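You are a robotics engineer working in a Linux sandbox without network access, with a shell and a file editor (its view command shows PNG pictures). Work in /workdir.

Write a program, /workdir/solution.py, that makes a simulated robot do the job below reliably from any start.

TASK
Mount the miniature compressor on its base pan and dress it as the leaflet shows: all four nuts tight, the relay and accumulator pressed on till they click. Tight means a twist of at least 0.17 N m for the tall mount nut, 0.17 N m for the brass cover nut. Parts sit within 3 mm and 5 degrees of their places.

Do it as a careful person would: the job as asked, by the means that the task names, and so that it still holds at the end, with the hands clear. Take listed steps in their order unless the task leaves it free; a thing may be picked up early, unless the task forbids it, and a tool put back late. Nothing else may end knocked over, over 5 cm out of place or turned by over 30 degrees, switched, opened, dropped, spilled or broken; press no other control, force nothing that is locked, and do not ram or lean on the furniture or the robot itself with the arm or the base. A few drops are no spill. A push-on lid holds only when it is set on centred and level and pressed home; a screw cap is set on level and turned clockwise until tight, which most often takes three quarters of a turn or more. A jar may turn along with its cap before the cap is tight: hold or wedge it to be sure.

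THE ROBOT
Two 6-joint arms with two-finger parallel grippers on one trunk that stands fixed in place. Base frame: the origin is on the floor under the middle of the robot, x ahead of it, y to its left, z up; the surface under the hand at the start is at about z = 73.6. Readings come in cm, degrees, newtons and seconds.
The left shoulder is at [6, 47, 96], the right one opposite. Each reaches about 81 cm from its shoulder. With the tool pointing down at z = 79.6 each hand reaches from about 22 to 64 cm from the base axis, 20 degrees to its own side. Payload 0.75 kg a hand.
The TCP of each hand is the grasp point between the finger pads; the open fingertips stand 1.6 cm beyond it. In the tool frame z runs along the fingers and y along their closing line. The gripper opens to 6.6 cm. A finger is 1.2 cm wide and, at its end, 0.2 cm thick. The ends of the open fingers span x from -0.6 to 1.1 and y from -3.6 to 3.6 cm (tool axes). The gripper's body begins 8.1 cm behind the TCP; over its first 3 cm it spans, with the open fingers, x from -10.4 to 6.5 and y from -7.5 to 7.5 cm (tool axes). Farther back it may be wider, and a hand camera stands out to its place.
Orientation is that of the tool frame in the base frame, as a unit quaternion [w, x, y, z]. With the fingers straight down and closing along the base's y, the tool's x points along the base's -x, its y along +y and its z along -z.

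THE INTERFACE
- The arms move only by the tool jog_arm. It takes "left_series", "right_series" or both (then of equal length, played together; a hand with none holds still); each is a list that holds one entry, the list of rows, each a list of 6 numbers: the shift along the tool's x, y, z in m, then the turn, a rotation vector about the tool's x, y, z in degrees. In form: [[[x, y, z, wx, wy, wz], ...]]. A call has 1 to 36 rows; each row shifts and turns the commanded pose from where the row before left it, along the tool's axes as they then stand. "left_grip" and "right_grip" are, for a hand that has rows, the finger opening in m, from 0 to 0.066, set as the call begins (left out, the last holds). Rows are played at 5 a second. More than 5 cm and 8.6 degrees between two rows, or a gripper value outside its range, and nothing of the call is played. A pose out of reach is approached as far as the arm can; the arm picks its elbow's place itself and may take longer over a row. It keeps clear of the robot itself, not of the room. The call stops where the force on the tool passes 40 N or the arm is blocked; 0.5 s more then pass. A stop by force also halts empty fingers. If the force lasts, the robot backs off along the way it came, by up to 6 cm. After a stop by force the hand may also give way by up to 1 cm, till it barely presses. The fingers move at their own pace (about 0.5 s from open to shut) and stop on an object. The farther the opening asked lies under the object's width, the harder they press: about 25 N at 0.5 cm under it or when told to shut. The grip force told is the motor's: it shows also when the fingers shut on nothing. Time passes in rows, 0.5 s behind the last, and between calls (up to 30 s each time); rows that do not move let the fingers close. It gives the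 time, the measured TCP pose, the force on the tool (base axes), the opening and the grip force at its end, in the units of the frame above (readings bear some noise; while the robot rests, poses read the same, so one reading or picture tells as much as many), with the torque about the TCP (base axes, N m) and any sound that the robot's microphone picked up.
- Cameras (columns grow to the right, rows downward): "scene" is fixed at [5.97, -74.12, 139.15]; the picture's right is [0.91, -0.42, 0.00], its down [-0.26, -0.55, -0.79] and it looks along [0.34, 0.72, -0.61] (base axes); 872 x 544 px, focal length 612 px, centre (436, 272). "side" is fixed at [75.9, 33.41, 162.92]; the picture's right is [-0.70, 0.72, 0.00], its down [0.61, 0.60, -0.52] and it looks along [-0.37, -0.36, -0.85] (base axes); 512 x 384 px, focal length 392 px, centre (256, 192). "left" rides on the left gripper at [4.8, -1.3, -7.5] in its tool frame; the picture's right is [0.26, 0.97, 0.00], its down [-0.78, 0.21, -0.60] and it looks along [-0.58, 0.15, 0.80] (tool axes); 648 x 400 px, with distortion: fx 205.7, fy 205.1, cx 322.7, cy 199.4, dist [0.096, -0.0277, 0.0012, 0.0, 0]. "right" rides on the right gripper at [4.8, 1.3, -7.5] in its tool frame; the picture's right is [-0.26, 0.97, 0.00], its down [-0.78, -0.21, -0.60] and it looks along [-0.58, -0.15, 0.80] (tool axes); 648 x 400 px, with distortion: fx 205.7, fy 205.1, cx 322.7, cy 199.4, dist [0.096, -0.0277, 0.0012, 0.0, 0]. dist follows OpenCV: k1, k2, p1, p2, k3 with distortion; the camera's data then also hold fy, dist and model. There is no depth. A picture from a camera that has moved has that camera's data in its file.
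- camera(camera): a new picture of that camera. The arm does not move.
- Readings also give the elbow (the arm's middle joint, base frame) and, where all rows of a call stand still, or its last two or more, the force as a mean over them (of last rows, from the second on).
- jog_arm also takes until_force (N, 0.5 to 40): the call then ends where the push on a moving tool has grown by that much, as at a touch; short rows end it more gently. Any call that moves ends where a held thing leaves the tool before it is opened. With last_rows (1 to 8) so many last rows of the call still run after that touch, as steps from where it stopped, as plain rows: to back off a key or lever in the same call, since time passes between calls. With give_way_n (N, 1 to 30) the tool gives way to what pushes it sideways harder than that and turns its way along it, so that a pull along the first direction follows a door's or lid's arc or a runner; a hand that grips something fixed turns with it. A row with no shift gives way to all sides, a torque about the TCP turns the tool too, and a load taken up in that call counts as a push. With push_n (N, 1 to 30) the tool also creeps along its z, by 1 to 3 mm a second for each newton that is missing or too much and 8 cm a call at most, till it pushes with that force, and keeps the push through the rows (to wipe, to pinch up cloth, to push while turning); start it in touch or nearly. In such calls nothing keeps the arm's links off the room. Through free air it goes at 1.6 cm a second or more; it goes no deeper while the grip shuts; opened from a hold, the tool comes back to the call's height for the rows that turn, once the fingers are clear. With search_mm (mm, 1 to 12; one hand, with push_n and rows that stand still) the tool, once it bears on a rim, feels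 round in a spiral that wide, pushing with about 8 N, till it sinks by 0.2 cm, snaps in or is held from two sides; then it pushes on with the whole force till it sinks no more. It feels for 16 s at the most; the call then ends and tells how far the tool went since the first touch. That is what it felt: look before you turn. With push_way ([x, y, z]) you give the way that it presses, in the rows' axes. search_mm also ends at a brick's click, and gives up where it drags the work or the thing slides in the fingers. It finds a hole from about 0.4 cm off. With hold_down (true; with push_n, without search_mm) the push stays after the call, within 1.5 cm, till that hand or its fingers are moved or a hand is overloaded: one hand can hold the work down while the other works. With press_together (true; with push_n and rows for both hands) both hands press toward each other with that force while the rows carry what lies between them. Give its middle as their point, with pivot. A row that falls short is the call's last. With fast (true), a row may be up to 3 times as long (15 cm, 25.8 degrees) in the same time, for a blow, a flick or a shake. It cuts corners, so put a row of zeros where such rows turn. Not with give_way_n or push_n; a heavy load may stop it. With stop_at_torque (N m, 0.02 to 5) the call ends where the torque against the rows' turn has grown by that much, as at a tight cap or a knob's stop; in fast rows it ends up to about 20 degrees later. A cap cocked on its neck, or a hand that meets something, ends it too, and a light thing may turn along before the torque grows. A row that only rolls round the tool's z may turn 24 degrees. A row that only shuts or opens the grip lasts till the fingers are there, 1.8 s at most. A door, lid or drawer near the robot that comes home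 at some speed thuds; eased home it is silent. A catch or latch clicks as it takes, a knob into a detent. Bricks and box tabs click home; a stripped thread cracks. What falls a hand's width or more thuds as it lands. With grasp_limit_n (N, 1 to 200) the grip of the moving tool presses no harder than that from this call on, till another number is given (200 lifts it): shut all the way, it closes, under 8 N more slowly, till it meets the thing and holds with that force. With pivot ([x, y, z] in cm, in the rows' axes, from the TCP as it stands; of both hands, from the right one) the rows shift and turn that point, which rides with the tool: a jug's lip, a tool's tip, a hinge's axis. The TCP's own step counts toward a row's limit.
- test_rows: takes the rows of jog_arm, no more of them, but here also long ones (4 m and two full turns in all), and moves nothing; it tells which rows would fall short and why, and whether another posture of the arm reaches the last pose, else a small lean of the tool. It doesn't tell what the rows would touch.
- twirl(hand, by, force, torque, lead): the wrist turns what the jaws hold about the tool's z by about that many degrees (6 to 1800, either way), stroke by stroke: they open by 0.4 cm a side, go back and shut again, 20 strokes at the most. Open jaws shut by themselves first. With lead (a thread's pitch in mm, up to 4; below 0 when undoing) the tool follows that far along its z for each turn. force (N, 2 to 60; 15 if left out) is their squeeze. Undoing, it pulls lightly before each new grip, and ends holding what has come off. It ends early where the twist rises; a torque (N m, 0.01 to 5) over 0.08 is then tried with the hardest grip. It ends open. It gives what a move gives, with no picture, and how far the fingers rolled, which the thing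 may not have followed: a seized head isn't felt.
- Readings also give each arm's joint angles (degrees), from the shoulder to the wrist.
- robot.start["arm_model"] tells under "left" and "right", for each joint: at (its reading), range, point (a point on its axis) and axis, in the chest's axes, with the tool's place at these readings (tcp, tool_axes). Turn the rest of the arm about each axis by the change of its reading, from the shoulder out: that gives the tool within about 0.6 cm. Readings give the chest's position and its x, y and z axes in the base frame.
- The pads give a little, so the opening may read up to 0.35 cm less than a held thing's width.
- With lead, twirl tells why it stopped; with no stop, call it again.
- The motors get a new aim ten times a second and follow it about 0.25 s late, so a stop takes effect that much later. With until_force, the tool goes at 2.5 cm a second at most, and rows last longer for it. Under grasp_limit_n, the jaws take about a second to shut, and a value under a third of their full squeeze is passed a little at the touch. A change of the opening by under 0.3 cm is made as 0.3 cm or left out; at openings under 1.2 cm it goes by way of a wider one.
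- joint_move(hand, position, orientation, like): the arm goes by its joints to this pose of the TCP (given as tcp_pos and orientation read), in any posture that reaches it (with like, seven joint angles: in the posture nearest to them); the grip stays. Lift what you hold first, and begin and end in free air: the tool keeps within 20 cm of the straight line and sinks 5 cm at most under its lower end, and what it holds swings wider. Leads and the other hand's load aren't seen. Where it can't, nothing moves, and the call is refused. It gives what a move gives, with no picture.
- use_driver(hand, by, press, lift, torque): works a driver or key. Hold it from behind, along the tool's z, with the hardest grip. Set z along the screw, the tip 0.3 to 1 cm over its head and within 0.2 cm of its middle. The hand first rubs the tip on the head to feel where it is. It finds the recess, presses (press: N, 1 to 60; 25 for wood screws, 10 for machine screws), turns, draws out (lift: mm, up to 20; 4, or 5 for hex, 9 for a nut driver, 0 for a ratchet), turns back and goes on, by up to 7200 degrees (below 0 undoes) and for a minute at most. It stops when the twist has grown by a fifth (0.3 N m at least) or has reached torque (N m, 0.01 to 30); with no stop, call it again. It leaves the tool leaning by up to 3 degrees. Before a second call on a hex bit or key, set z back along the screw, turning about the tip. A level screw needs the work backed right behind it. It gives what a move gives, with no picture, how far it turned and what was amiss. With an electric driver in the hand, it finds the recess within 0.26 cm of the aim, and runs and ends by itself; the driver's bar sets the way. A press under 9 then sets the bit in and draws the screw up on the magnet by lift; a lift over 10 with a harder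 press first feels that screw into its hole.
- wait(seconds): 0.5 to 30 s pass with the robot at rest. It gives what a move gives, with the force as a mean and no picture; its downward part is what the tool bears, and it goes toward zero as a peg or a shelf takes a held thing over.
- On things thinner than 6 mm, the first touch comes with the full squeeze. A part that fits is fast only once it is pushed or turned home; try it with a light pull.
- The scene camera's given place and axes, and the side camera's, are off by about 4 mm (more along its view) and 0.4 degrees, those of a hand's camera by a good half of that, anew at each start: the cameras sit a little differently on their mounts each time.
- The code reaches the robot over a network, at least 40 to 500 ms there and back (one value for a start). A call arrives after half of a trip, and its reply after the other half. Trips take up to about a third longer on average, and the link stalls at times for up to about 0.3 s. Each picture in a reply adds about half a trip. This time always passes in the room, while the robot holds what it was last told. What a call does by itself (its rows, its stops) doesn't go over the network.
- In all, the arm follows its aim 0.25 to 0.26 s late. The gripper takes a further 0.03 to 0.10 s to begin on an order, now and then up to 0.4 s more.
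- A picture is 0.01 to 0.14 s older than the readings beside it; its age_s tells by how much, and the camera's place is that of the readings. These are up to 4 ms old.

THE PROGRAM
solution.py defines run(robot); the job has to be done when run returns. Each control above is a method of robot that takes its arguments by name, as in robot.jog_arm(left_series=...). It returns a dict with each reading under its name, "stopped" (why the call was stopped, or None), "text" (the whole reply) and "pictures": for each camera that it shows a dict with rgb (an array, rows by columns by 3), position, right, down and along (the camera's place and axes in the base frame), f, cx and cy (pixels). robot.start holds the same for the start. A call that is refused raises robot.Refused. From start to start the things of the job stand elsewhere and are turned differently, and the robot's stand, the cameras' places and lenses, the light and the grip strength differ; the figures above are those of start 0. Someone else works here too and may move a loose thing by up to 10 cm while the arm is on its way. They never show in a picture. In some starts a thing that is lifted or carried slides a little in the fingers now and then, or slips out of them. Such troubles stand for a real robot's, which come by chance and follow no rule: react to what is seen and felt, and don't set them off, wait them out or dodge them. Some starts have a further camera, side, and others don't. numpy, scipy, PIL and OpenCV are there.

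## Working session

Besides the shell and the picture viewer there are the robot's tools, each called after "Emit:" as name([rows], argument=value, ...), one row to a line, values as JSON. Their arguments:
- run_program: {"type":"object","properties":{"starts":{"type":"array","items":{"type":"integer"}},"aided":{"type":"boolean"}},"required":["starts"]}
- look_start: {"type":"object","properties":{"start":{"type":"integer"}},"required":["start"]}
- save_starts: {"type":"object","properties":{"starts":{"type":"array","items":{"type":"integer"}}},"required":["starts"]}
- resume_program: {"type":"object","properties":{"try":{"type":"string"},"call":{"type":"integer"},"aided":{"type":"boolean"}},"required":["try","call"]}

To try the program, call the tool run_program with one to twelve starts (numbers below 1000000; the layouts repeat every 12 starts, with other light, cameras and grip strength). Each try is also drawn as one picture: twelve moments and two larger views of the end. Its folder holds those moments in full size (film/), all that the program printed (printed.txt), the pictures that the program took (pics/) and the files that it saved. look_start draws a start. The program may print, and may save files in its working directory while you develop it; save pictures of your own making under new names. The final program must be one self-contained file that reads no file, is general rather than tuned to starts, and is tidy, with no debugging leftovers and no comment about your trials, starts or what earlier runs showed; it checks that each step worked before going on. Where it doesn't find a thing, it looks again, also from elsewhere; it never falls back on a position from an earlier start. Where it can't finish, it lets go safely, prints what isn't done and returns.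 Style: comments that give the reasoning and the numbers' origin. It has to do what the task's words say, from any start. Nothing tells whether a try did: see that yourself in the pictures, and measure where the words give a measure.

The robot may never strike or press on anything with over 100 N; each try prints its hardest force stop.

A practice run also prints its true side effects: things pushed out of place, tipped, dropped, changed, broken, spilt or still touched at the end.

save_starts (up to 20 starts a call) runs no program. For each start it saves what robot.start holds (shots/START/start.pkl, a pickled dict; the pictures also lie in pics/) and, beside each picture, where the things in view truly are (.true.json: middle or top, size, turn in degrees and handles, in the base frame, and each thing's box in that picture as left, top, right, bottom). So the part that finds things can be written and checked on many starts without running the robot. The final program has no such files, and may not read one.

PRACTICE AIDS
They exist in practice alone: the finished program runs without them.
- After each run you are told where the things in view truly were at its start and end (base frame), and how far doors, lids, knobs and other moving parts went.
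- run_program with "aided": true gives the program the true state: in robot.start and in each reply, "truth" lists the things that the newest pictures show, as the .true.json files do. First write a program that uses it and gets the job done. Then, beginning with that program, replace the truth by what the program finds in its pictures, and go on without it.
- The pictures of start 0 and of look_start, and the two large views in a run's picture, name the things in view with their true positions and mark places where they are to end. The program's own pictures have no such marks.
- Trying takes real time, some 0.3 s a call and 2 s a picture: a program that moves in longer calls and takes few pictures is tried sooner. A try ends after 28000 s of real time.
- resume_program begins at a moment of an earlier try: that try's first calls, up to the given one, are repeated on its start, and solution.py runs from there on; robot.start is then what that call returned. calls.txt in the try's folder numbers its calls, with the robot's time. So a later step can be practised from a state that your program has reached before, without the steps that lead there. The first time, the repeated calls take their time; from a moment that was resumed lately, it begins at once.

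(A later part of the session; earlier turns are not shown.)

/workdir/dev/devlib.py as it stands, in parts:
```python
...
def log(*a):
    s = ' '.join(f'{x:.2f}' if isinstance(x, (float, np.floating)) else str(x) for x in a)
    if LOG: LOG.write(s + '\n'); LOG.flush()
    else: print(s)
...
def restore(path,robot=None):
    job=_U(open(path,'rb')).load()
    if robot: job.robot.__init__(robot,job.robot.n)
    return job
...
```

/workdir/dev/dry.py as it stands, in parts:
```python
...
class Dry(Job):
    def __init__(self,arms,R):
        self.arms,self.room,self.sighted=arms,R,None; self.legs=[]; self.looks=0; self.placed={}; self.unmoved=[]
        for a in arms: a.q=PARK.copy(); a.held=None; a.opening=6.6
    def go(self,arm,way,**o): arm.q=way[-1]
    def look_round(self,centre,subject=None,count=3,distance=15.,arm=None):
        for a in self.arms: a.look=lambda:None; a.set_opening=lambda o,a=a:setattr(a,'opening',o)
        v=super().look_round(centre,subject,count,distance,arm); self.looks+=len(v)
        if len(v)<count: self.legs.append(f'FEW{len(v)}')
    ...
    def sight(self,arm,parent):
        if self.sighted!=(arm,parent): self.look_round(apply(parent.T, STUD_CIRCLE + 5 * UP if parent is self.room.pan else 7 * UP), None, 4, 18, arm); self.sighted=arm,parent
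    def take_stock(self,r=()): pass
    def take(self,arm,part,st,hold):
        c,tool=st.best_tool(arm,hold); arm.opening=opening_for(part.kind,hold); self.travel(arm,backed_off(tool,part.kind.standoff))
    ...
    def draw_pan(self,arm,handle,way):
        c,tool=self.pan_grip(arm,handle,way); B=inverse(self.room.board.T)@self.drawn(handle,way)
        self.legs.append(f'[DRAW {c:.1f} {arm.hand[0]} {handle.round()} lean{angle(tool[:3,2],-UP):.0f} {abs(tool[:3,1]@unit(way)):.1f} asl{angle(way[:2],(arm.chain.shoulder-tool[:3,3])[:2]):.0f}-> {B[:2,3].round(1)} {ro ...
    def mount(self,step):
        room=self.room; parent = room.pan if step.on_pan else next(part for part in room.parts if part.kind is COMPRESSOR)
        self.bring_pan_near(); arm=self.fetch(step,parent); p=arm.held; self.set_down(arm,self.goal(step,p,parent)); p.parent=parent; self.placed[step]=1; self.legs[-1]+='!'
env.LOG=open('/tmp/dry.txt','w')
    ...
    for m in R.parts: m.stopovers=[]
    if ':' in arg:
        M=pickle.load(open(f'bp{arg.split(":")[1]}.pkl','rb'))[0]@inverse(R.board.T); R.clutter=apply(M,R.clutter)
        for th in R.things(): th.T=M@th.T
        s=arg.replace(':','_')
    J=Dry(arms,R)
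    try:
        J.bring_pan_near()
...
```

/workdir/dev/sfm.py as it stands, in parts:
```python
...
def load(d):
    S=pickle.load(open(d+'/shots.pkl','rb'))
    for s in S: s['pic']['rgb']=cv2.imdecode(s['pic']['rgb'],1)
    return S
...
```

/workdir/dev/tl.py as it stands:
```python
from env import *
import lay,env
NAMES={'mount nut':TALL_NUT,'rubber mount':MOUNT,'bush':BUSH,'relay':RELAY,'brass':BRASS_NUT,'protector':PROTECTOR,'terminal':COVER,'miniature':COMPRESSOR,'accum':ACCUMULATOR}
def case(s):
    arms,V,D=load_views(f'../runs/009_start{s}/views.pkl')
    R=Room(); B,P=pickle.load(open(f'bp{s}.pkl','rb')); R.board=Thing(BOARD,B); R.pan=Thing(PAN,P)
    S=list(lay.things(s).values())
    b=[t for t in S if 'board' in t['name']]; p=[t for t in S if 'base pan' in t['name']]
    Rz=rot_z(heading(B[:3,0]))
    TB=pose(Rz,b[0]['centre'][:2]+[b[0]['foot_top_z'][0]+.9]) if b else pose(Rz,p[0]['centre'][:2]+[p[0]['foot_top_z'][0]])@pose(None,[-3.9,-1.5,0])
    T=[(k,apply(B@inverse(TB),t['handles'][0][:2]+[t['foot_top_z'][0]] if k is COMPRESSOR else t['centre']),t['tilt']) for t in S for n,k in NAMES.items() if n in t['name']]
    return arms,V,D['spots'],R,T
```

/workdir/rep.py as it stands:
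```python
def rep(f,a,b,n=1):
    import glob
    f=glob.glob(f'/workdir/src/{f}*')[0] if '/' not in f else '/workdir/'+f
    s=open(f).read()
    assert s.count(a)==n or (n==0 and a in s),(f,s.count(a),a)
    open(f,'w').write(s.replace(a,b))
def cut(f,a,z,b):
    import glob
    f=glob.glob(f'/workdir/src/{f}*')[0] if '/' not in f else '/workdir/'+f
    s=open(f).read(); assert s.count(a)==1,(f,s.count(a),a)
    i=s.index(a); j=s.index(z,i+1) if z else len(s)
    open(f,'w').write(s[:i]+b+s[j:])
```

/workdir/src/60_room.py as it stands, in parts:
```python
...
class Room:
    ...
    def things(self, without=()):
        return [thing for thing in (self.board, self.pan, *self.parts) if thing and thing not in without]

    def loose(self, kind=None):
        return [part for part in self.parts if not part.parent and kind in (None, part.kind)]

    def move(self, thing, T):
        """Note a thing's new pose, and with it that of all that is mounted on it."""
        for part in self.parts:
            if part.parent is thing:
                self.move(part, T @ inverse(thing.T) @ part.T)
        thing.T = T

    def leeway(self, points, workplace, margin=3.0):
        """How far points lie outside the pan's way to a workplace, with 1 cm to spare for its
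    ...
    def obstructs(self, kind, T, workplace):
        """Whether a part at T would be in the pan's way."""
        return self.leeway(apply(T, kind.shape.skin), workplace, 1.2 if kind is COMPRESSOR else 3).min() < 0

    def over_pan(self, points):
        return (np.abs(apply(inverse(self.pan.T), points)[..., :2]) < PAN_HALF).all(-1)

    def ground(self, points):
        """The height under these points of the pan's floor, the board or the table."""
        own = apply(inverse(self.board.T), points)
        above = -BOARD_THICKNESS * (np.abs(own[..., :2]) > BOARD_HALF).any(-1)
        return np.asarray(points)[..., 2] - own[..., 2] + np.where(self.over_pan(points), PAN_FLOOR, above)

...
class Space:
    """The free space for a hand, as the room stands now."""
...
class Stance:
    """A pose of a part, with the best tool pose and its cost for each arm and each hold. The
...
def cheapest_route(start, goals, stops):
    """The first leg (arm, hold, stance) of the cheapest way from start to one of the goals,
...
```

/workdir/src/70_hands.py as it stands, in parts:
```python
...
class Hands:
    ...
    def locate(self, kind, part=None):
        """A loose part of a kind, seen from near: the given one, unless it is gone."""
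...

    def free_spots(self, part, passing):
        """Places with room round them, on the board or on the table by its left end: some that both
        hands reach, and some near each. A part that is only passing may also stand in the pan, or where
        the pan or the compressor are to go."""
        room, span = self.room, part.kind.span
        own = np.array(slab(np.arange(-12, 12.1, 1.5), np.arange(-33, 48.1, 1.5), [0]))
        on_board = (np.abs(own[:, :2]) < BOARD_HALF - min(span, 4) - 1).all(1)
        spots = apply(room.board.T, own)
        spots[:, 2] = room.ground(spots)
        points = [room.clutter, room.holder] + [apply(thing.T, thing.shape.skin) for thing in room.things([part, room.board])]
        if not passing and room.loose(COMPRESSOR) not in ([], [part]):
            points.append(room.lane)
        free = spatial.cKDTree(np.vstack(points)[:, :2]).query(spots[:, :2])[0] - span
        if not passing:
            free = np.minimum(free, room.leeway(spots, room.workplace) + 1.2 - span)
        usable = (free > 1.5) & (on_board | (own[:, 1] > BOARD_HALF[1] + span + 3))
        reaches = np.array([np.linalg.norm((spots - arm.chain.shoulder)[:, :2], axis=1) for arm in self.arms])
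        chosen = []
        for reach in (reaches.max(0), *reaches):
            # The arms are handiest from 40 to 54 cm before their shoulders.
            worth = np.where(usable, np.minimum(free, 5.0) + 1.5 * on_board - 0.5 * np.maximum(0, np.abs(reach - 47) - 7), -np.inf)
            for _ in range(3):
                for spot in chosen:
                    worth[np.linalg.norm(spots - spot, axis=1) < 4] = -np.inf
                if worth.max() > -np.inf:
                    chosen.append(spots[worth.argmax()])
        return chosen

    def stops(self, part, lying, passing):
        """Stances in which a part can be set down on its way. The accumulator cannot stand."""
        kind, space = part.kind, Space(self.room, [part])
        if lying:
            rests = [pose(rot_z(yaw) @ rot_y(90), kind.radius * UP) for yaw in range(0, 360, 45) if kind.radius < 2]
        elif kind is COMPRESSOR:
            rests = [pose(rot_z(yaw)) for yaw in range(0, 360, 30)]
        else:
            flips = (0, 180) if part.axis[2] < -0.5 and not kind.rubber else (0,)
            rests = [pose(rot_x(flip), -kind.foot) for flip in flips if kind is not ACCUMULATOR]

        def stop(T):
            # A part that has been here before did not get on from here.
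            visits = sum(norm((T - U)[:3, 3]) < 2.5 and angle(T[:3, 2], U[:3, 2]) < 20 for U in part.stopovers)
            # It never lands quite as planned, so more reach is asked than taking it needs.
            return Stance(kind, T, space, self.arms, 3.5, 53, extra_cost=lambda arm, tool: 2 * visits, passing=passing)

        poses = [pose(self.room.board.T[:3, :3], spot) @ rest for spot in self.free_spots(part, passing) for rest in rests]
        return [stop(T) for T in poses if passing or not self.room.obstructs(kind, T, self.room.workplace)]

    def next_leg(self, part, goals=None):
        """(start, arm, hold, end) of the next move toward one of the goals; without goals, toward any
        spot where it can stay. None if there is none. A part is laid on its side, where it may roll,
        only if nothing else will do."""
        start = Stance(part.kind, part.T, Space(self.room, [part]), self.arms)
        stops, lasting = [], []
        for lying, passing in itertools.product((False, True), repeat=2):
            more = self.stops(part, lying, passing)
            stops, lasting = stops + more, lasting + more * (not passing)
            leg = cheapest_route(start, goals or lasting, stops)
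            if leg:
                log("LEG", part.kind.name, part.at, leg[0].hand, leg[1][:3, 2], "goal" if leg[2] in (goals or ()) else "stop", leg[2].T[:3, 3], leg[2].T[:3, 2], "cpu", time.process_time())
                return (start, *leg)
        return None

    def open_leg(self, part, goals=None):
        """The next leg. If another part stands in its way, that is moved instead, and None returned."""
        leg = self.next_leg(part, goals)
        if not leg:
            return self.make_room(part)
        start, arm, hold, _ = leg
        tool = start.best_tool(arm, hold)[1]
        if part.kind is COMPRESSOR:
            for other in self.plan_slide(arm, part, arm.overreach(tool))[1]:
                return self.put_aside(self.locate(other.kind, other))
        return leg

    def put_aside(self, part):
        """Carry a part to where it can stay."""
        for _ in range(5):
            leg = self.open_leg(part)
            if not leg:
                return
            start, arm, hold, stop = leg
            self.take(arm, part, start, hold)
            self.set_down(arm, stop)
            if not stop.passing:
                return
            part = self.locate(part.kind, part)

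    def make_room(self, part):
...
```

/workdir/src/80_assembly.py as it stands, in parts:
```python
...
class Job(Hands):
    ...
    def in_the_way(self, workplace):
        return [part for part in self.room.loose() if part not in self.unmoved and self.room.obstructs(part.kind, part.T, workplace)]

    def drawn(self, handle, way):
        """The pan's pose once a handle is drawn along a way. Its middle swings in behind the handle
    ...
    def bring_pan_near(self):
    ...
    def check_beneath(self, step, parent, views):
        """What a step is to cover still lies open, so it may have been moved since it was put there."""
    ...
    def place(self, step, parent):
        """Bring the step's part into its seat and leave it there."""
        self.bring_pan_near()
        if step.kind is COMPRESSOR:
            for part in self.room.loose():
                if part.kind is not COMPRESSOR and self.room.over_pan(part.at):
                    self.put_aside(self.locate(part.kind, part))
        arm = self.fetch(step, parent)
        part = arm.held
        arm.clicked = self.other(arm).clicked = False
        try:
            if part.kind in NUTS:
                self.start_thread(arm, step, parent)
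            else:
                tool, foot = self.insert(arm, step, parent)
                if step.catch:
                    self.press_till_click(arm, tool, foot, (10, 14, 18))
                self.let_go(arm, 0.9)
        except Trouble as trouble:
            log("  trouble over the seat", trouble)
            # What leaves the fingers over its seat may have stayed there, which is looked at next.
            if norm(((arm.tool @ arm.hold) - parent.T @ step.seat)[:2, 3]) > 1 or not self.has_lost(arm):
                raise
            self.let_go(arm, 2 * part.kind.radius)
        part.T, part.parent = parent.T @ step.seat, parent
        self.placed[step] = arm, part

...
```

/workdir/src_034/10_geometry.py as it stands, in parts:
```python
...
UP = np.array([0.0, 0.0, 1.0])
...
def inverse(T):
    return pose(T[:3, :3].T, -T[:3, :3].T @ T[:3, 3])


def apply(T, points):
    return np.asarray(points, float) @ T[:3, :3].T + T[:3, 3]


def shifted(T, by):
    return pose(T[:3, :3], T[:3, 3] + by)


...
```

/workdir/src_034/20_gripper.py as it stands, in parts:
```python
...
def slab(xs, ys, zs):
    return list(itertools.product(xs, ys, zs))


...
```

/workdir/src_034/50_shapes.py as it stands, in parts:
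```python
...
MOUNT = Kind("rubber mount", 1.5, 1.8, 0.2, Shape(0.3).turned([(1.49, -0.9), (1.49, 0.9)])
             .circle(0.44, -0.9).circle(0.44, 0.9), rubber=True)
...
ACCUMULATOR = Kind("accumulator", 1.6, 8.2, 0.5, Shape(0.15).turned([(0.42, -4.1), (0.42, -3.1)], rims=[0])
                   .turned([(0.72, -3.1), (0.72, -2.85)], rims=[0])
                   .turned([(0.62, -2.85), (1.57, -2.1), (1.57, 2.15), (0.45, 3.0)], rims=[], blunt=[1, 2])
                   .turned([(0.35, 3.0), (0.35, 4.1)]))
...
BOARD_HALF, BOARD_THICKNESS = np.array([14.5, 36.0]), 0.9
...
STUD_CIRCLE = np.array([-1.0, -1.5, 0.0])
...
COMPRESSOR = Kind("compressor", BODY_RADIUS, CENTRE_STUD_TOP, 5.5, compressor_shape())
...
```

```bash
cd /workdir && cat > /tmp/e.py <<'E'
from rep import *
cut('70',"    def free_spots(self, part, passing):","        reaches = np.array(",'''    def surroundings(self, part, passing):
        """A search tree of the points, as seen from above, that a part to be set down has to keep off."""
        room = self.room
        points = [room.clutter, room.holder] + [apply(thing.T, thing.shape.skin) for thing in room.things([part, room.board])]
        if not passing and room.loose(COMPRESSOR) not in ([], [part]):
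            points.append(room.lane)
        return spatial.cKDTree(np.vstack(points)[:, :2])

    def free_spots(self, part, passing):
        """Places with room round them, on the board or on the table by its left end: some that both
        hands reach, and some near each. A part that is only passing may also stand in the pan, or where
        the pan or the compressor are to go."""
        room, span = self.room, part.kind.radius if part.kind is ACCUMULATOR else part.kind.span
        own = np.array(slab(np.arange(-12, 12.1, 1.5), np.arange(-33, 48.1, 1.5), [0]))
        on_board = (np.abs(own[:, :2]) < BOARD_HALF - min(span, 4) - 1).all(1)
        spots = apply(room.board.T, own)
        spots[:, 2] = room.ground(spots)
        free = self.surroundings(part, passing).query(spots[:, :2])[0] - span
        if not passing:
            free = np.minimum(free, room.leeway(spots, room.workplace) + 1.2 - span)
        usable = (free > 1.5) & (on_board | (own[:, 1] > BOARD_HALF[1] + span + 3))
''')
rep('70',"""        return [stop(T) for T in poses if passing or not self.room.obstructs(kind, T, self.room.workplace)]
""","""        surroundings = self.surroundings(part, passing)
        return [stop(T) for T in poses if surroundings.query(apply(T, kind.shape.skin)[:, :2])[0].min() > 0.7
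                and (passing or not self.room.obstructs(kind, T, self.room.workplace))]
""")
cut('70',"    def next_leg(self, part, goals=None):","    def open_leg(",'''    def next_leg(self, part, goals=None):
        """(start, arm, hold, end) of the next move toward one of the goals; without goals, toward any
        spot where it can stay. None if there is none. Only if nothing else will do is a part laid on its
        side, where it may roll, or left to ride in the pan while that is drawn."""
        room = self.room
        start = Stance(part.kind, part.T, Space(room, [part]), self.arms)
        stops, leg = [], None
        for lying, passing in itertools.product((False, True), repeat=2):
            if not leg:
                stops += self.stops(part, lying, passing)
                leg = cheapest_route(start, goals or [stop for stop in stops if not stop.passing], stops)
        if not (leg or goals or room.over_pan(part.at)):
            leg = cheapest_route(start, [stop for stop in stops if room.over_pan(stop.T[:3, 3])], stops)
        log(*(["LEG", part.kind.name, part.at, leg[0].hand, leg[1][:3, 2], "goal" if leg[2] in (goals or ()) else "stop", leg[2].T[:3, 3], leg[2].T[:3, 2], "cpu", time.process_time()] if leg else ["NO LEG", part.kind.name, part.at]))
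        return leg and (start, *leg)

''')
rep('70',"""            if not stop.passing:
                return
            part = self.locate(part.kind, part)
""","""            if not stop.passing or (self.room.over_pan(part.at) and not self.next_leg(part)):
                return
            part = self.locate(part.kind, part)
""")
rep('80',"""        return [part for part in self.room.loose() if part not in self.unmoved and self.room.obstructs(part.kind, part.T, workplace)]
""","""        return [part for part in self.room.loose() if part not in self.unmoved and not self.room.over_pan(part.at)
                and self.room.obstructs(part.kind, part.T, workplace)]
""")
rep('80',"""        if step.kind is COMPRESSOR:
            for part in self.room.loose():
                if part.kind is not COMPRESSOR and self.room.over_pan(part.at):
                    self.put_aside(self.locate(part.kind, part))
""","""        for part in self.room.loose():
            if step.kind in (MOUNT, COMPRESSOR) and part.kind is not step.kind and self.room.over_pan(part.at) and self.next_leg(part):
                self.put_aside(self.locate(part.kind, part))
""")
s=open('dev/dry.py').read()
s=s.replace("self.placed={};","self.placed={}; self.done=set();")
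s=s.replace("        if self.sighted!=(arm,parent): self.look_round(apply(parent.T, STUD_CIRCLE + 5 * UP if parent is self.room.pan else 7 * UP), None, 4, 18, arm); self.sighted=arm,parent\n","        if self.sighted!=(arm,parent): self.look_round(apply(parent.T, STUD_CIRCLE + 5 * UP if parent is self.room.pan else 7 * UP), None, 4, 18, arm); self.sighted=arm,parent\n    def check_beneath(self,*a): pass\n")
s=s.replace("self.room.move(self.room.pan,self.drawn(handle,way))","T=self.drawn(handle,way); [setattr(p,'T',T@inverse(self.room.pan.T)@p.T) or self.legs.append('RIDE') for p in self.room.loose() if self.room.over_pan(p.at)]; self.room.move(self.room.pan,T)")
s=s.replace("self.bring_pan_near(); arm=self.fetch","self.bring_pan_near(); [self.put_aside(p) for p in room.loose() if step.kind in (MOUNT,COMPRESSOR) and p.kind is not step.kind and room.over_pan(p.at) and self.next_leg(p)]; arm=self.fetch")
s=s.replace("""    if ':' in arg:
        M=pickle.load(open(f'bp{arg.split(":")[1]}.pkl','rb'))[0]@inverse(R.board.T); R.clutter=apply(M,R.clutter)""","""    if ':' in arg:
        M=pickle.load(open(f'bp{arg.split(":")[1]}.pkl','rb'))[0]@inverse(R.board.T)
        if arg.count(':')>1: M=shifted(M,np.array(eval(arg.split(':')[2])))
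        R.clutter=apply(M,R.clutter)""")
s=s.replace("""    J=Dry(arms,R)
""","""    if 'CK' in os.environ: K=restore(os.environ['CK']); arms,R=K.arms,K.room
    J=Dry(arms,R)
""")
open('dev/dry.py','w').write(s)
E
PYTHONPATH=. python3 /tmp/e.py; ./mk; ls runs/034_start47/ck*; cd dev; (python3 dry.py 11:11:0,0,1.5 > /tmp/o1.txt 2>&1 &); CK=/workdir/runs/034_start47/ck_54.pkl python3 dry.py 11; sleep 30; cat /tmp/o1.txt
```

```text
runs/034_start47/ck_317.pkl
runs/034_start47/ck_54.pkl
L11 cpu 35 legs 5 looks 16 acc:r18>18L acc:l20>20L cov:r9>20 cov:l20>20 []TROUBLE min() iterable argument is empty <module>/bring_pan_near/clear_way/<genexpr>/next_leg/cheapest_route
```

```bash
cd /workdir && ls && wc -l src/*.py && cat mk && cat src/60_room.py
```

```text
dev
lg
lq
mk
mont.py
mx
pics
rep.py
runs
shots
showtrue.py
sm
snaps.py
solution.py
src
src_026
src_029
src_032
src_033
src_034
start0
tw
v
   158 src/10_geometry.py
    71 src/20_gripper.py
   279 src/30_arm.py
   183 src/40_views.py
   197 src/50_shapes.py
   151 src/55_fitting.py
   177 src/60_room.py
   259 src/65_finding.py
   458 src/70_hands.py
   567 src/80_assembly.py
  2500 total
#!/bin/bash
# mk [UPTO] [RESUME] [SKIP]
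cd /workdir; cat src/*.py dev/devlib.py > solution.py; echo "UPTO=${1:-99}; RESUME='${2:-}'; SKIP=[${3:-}]" >> solution.py; cat dev/main.py >> solution.py; python3 -c "import solution"
# ---------------------------------------------------------------------------------------------
# What is known of the room, and where a hand has space in it.
# ---------------------------------------------------------------------------------------------

# The front of the beam on which the arms stand, as test_rows shows it, with 1 cm to spare.
BEAM = np.array(slab([18.7], np.arange(-54, 54.1, 1.2), (75, 78, 81, 84.5)) + slab([16], np.arange(-54, 54.1, 2), [84.5]))


class Room:
    def __init__(self):
        self.board, self.pan, self.parts = None, None, []
        self.clutter = np.zeros((0, 3))    # points on the leaflet and on whatever else stands around
        self.workplace = None              # the pose at which the pan is to be worked on
        self.lane = np.zeros((0, 3))       # points over which the compressor is to be slid
        self.barred = []                   # tool poses on the way to which a hand has met something

    @property
    def holder(self):
        """Points round the post that is fixed to the board."""
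        return apply(self.board.T, ring(1.3, 0, 8, HOLDER))

    def things(self, without=()):
        return [thing for thing in (self.board, self.pan, *self.parts) if thing and thing not in without]

    def loose(self, kind=None):
        return [part for part in self.parts if not part.parent and kind in (None, part.kind)]

    def move(self, thing, T):
        """Note a thing's new pose, and with it that of all that is mounted on it."""
        for part in self.parts:
            if part.parent is thing:
                self.move(part, T @ inverse(thing.T) @ part.T)
        thing.T = T

    def leeway(self, points, workplace, margin=3.0):
        """How far points lie outside the pan's way to a workplace, with 1 cm to spare for its
        swerving and a margin round the workplace, where the unit would be in the gripper's way."""
        gaps = []
        for share in np.linspace(0, 1, 9):
            own = apply(inverse(between(self.pan.T, workplace, share)), points)[..., :2]
            gaps.append(np.linalg.norm(np.maximum(np.abs(own) - PAN_HALF, 0), axis=-1) - (margin if share == 1 else 1))
        return np.min(gaps, axis=0)

    def obstructs(self, kind, T, workplace):
        """Whether a part at T would be in the pan's way."""
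        return self.leeway(apply(T, kind.shape.skin), workplace, 1.2 if kind is COMPRESSOR else 3).min() < 0

    def over_pan(self, points):
        return (np.abs(apply(inverse(self.pan.T), points)[..., :2]) < PAN_HALF).all(-1)

    def ground(self, points):
        """The height under these points of the pan's floor, the board or the table."""
        own = apply(inverse(self.board.T), points)
        above = -BOARD_THICKNESS * (np.abs(own[..., :2]) > BOARD_HALF).any(-1)
        return np.asarray(points)[..., 2] - own[..., 2] + np.where(self.over_pan(points), PAN_FLOOR, above)

    def taken(self, point, margin):
        """Whether a known thing fills the place."""
        return (np.linalg.norm((self.clutter - point)[:, :2], axis=1).min(initial=9) < 1.2
                or any((solid.faces @ [*apply(inverse(thing.T), point), 1]).max() < margin
                       for thing in self.things() for solid in thing.shape.solids))

    def sights(self, views, thing, centre=None, radius=None):
        centre = thing.at if centre is None else centre
        radius = radius or np.linalg.norm(thing.shape.skin, axis=1).max()
        return [Sight(view, centre, radius, self.things([thing])) for view in views]


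class Space:
    """The free space for a hand, as the room stands now."""

    def __init__(self, room, without=()):
        self.room = room
        self.points = np.vstack([BEAM, room.clutter] + [apply(thing.T, thing.shape.skin) for thing in room.things(without)])

    def clearance(self, T, opening, load=()):
        """The least distance from everything of the hand and of further solids in the tool frame."""
        solids, own = [*gripper(opening), *load], apply(inverse(T), self.points)
        corners = apply(T, np.vstack([solid.corners for solid in solids]))
        firsts = np.cumsum([0] + [len(solid.corners) for solid in solids])
        heights = corners[:, 2] - self.room.ground(corners)
        # Plain things such as cloth give no spots, so over the rest of the table the hand's body keeps 4 cm higher.
        body = slice(firsts[2], firsts[6])
        places = apply(inverse(self.room.board.T), corners[body])[:, :2]
        beyond = np.minimum((np.abs(places) - BOARD_HALF).max(1) - 2, places[:, 0] + BOARD_HALF[0] + 4)
        heights[body] -= np.clip(1.5 * beyond, 0, 4)
        gaps = np.minimum(distances(solids, own[(np.abs(own - [-2, 0, -6]) < [16, 13, 20]).all(1)]),
                          np.minimum.reduceat(heights, firsts[:-1]))
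        gaps[2:6] -= 0.3    # the body is known less well than the fingers
        return gaps.min()


def strain(arm, T):
    """How awkward a tool pose is for an arm: 0 well inside the joints' ranges, infinite out of reach."""
    true, q = arm.chain.solve(inverse(arm.base) @ T), arm.joints_for(T)
    true[4] = q[4]    # the robot plans its rows by the readings, so the wrist has to be bent in these
    if (true < JOINT_LOW).any() or (true > JOINT_HIGH).any():
        return math.inf
    slack = np.minimum(q - JOINT_LOW, JOINT_HIGH - q)
    return float((np.clip(1 - slack / 20, 0, 1) ** 2).sum()) + 0.3 * (q[5] / 170) ** 2 + (q[3] / 120) ** 2


def opening_for(kind, hold, slack=1.4):
    return min(FULLY_OPEN, kind.width(hold) + slack)


def backed_off(tool, distance):
    """The tool drawn back along its fingers and a little upward."""
    return shifted(tool, distance * unit(UP - 2 * tool[:3, 2]))


class Stance:
    """A pose of a part, with the best tool pose and its cost for each arm and each hold. The
    tool must also reach the pose that is rise cm higher, and have room to back off. passing tells
    that the part may not stay here."""

    def __init__(self, kind, T, space, arms, rise=2.0, most_lean=56, slack=1.4, extra_cost=lambda arm, tool: 0,
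                 passing=False):
        if len(kind.spins) > 1 and abs(T[2, 2]) < 0.99:
            level = unit(np.cross(UP, T[:3, 2]))
            T = pose(np.column_stack([np.cross(level, T[:3, 2]), level, T[:3, 2]]), T[:3, 3])
        self.kind, self.T, self.space, self.arms, self.passing = kind, T, space, arms, passing
        self.rise, self.most_lean, self.slack, self.extra_cost = rise, most_lean, slack, extra_cost

    def best_tool(self, arm, hold, leniency=0.0):
        """(cost, tool pose) for one way of holding the part. A part that is already in the hand
        is never held quite as planned, so the tool may then lean by leniency degrees more, and use
        up the few millimetres of reach and of clearance that a plan keeps in reserve."""
        if len(self.kind.spins) > 1 and abs(hold[1, 2]) < 0.7:
            hold = hold @ pose(rot_z(heading(hold[1]) - 90))
        options = []
        for tool in self.T @ np.array(self.kind.spins) @ inverse(hold):
            lean = math.degrees(math.acos(max(-1.0, min(1.0, -tool[2, 2]))))
            # The fingers close nearly level, or one of them would meet the ground first.
            if lean <= self.most_lean + leniency and abs(tool[2, 1]) < 0.45:
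                cost = strain(arm, tool)
                if cost < math.inf:
                    reserve = 0 if leniency else 0.8 * tool[:3, 2] * [1, 1, 0]
                    cost = max(strain(arm, shifted(tool, rise * UP + reserve)) for rise in (0, self.rise)) + self.extra_cost(arm, tool)
                    cost += 0.6 * arm.overreach(tool) if self.kind is COMPRESSOR else 0
                    cost += 5 * sum(norm((tool - T)[:3, 3]) < self.kind.standoff + 2 and norm(rotvec(inverse(T) @ tool)) < 15
                                    for T in self.space.room.barred)
                    options.append((cost + (lean / 50) ** 2 + 2 * abs(tool[2, 1]), tool))
        best, opening = (math.inf, None), opening_for(self.kind, hold, self.slack)
        for cost, tool in sorted(options, key=lambda option: option[0]):
            if cost >= best[0]:
                break
            gap = self.space.clearance(tool, opening, gripper(min(opening, self.kind.width(hold)))[:2])
            cost += 8 * max(0.0, 0.4 - gap) if gap > (-0.2 if leniency else 0.05) else math.inf
            away = (backed_off(tool, 0.5 * self.kind.standoff), backed_off(tool, self.kind.standoff), shifted(tool, 2 * UP))
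            if cost < best[0] and all(self.space.clearance(T, opening) > min(gap, 0.3) - 0.2 for T in away):
                best = cost, tool
        return best

    def costs(self):
        return np.array([[self.best_tool(arm, hold)[0] for hold in self.kind.holds] for arm in self.arms])


def cheapest_route(start, goals, stops):
    """The first leg (arm, hold, stance) of the cheapest way from start to one of the goals,
    setting the part down and taking it anew at any of the stops. None if there is none."""
    def leg(a, b):
        costs = a.costs + b.costs
        arm, hold = np.unravel_index(costs.argmin(), costs.shape)
        return 1.5 + costs.min(), (a.arms[arm], a.kind.holds[hold], b)

    to_go = dict.fromkeys(goals, 0.0)
    for _ in range(3):
        for stop in stops:
            if stop not in goals:
                to_go[stop] = min(leg(stop, other)[0] + rest for other, rest in to_go.items())
    cost, first = min(((leg(start, other)[0] + rest, leg(start, other)[1]) for other, rest in to_go.items()),
                      key=lambda option: option[0], default=(math.inf, None))
    return first if cost < math.inf else None
```

```bash
cd /workdir && cat /tmp/o1.txt | tail -30; cat dev/dry.py; cat rep.py
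```

```text
from tl import *
import sys,traceback
class Dry(Job):
    def __init__(self,arms,R):
        self.arms,self.room,self.sighted=arms,R,None; self.legs=[]; self.looks=0; self.placed={}; self.done=set(); self.unmoved=[]
        for a in arms: a.q=PARK.copy(); a.held=None; a.opening=6.6
    def go(self,arm,way,**o): arm.q=way[-1]
    def look_round(self,centre,subject=None,count=3,distance=15.,arm=None):
        for a in self.arms: a.look=lambda:None; a.set_opening=lambda o,a=a:setattr(a,'opening',o)
        v=super().look_round(centre,subject,count,distance,arm); self.looks+=len(v)
        if len(v)<count: self.legs.append(f'FEW{len(v)}')
    def inspect(self,p): self.look_round(apply(p.T,p.kind.middle),p,4,11.5+1.5*p.kind.span); return True
    def sight(self,arm,parent):
        if self.sighted!=(arm,parent): self.look_round(apply(parent.T, STUD_CIRCLE + 5 * UP if parent is self.room.pan else 7 * UP), None, 4, 18, arm); self.sighted=arm,parent
    def check_beneath(self,*a): pass
    def take_stock(self,r=()): pass
    def take(self,arm,part,st,hold):
        c,tool=st.best_tool(arm,hold); arm.opening=opening_for(part.kind,hold); self.travel(arm,backed_off(tool,part.kind.standoff))
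        arm.held,arm.hold=part,inverse(tool)@part.T
        if part.kind is COMPRESSOR and arm.overreach(tool): w=self.plan_slide(arm,part,arm.overreach(tool))[0]; tool=shifted(tool,w); self.legs.append(f'SLIDE{w[:2].round()}{arm.overreach(tool):.1f}')
        arm.q=arm.joints_for(shifted(tool,2*UP)); arm.opening=part.kind.width(hold)
        self.legs.append(f'{part.kind.name.split()[-1][:3] if part.kind is not BRASS_NUT else "bra"}:{arm.hand[0]}{angle(tool[:3,2],-UP):.0f}'+(f'({c:.0f})' if c>2.5 else ''))
    def set_down(self,arm,st):
        arm.held.stopovers.append(st.T); c,tool=st.best_tool(arm,arm.hold,10); self.travel(arm,shifted(tool,st.rise*UP)); p=arm.held; p.T=tool@arm.hold; arm.held=None
        arm.q=arm.joints_for(backed_off(tool,p.kind.standoff)); self.legs[-1]+=f'>{angle(tool[:3,2],-UP):.0f}'+('L' if abs(p.T[2,2])<.5 else '')+(f'({c:.0f})' if c>2.5 else '')
        if p.kind is COMPRESSOR: self.legs[-1]+=f'OVER{arm.overreach(tool):.1f}'
    def draw_pan(self,arm,handle,way):
        c,tool=self.pan_grip(arm,handle,way); B=inverse(self.room.board.T)@self.drawn(handle,way)
        self.legs.append(f'[DRAW {c:.1f} {arm.hand[0]} {handle.round()} lean{angle(tool[:3,2],-UP):.0f} {abs(tool[:3,1]@unit(way)):.1f} asl{angle(way[:2],(arm.chain.shoulder-tool[:3,3])[:2]):.0f}-> {B[:2,3].round(1)} {rotvec(B)[2]:.0f}]'); T=self.drawn(handle,way); [setattr(p,'T',T@inverse(self.room.pan.T)@p.T) or self.legs.append('RIDE') for p in self.room.loose() if self.room.over_pan(p.at)]; self.room.move(self.room.pan,T)
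    def mount(self,step):
        room=self.room; parent = room.pan if step.on_pan else next(part for part in room.parts if part.kind is COMPRESSOR)
        self.bring_pan_near(); [self.put_aside(p) for p in room.loose() if step.kind in (MOUNT,COMPRESSOR) and p.kind is not step.kind and room.over_pan(p.at) and self.next_leg(p)]; arm=self.fetch(step,parent); p=arm.held; self.set_down(arm,self.goal(step,p,parent)); p.parent=parent; self.placed[step]=1; self.legs[-1]+='!'
env.LOG=open('/tmp/dry.txt','w')
for arg in sys.argv[1:]:
    s=int(arg.split(':')[0])
    arms,V,sp,R,T=case(s); R0=env._U(open(f'room{s}.pkl','rb')).load(); R.clutter=R0.clutter; t=time.process_time()
    for k,p,tilt in T:
        m=min((m for m in R0.parts if m.kind is k),key=lambda m:norm(m.at-p))
        if norm(m.at-p)>0.8 or abs(angle(m.axis,UP)-tilt)>8 or tilt==0 and k is not COMPRESSOR: m=Thing(k.shape,pose(R.board.T[:3,:3]@rot_z(77*s)@rot_y(tilt),p),k)
        m.parent=None; R.parts.append(m)
    for k,(n,*_) in KIT.items():
        for m in R0.parts:
            if m.kind is k and len(R.loose(k))<n and all(norm(m.at-o.at)>2 for o in R.parts): m.parent=None; R.parts.append(m)
    for m in R.parts: m.stopovers=[]
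    if ':' in arg:
        M=pickle.load(open(f'bp{arg.split(":")[1]}.pkl','rb'))[0]@inverse(R.board.T)
        if arg.count(':')>1: M=shifted(M,np.array(eval(arg.split(':')[2])))
        R.clutter=apply(M,R.clutter)
        for th in R.things(): th.T=M@th.T
        s=arg.replace(':','_')
    if 'CK' in os.environ: K=restore(os.environ['CK']); arms,R=K.arms,K.room
    J=Dry(arms,R)
    try:
        J.bring_pan_near()
        for st in STEPS: J.mount(st)
    except Exception as e: J.legs.append(str([(p.kind.name,round(norm((p.at-J.nearer_arm(p.at).chain.shoulder)[:2]),1),round(angle(p.axis,UP))) for p in R.loose() if p.kind.name in str(e)])+'TROUBLE '+str(e)+' '+'/'.join(f.name for f in traceback.extract_tb(e.__traceback__)))
    im=np.full((420,640,3),255,np.uint8); Bi=inverse(R.board.T); P=lambda p:(lambda p:(int(340-p[1]*6.5),int(190-p[0]*6.5)))(apply(Bi,p))
    for th in R.things():
        for p in apply(th.T,th.shape.skin): cv2.circle(im,P(p),1,(0,0,0) if not th.kind else (0,0,200),-1)
        if th.kind: cv2.putText(im,th.kind.name[:3],P(th.at),0,0.4,(200,0,0))
    for p in [*R.clutter,*R.lane]: cv2.circle(im,P(p),0,(0,160,0),-1)
    for a in arms:
        for r in (57,68): cv2.circle(im,P(a.chain.shoulder),int(r*6.5),(255,150,0))
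    cv2.putText(im,str(s),(5,20),0,0.7,(0,0,0)); cv2.imwrite(f'/workdir/v/dry{s}.png',im)
    print(f'L{s} cpu {time.process_time()-t:.0f} legs {len(J.legs)} looks {J.looks}',' '.join(J.legs),flush=True)
def rep(f,a,b,n=1):
    import glob
    f=glob.glob(f'/workdir/src/{f}*')[0] if '/' not in f else '/workdir/'+f
    s=open(f).read()
    assert s.count(a)==n or (n==0 and a in s),(f,s.count(a),a)
    open(f,'w').write(s.replace(a,b))
def cut(f,a,z,b):
    import glob
    f=glob.glob(f'/workdir/src/{f}*')[0] if '/' not in f else '/workdir/'+f
    s=open(f).read(); assert s.count(a)==1,(f,s.count(a),a)
    i=s.index(a); j=s.index(z,i+1) if z else len(s)
    open(f,'w').write(s[:i]+b+s[j:])
```

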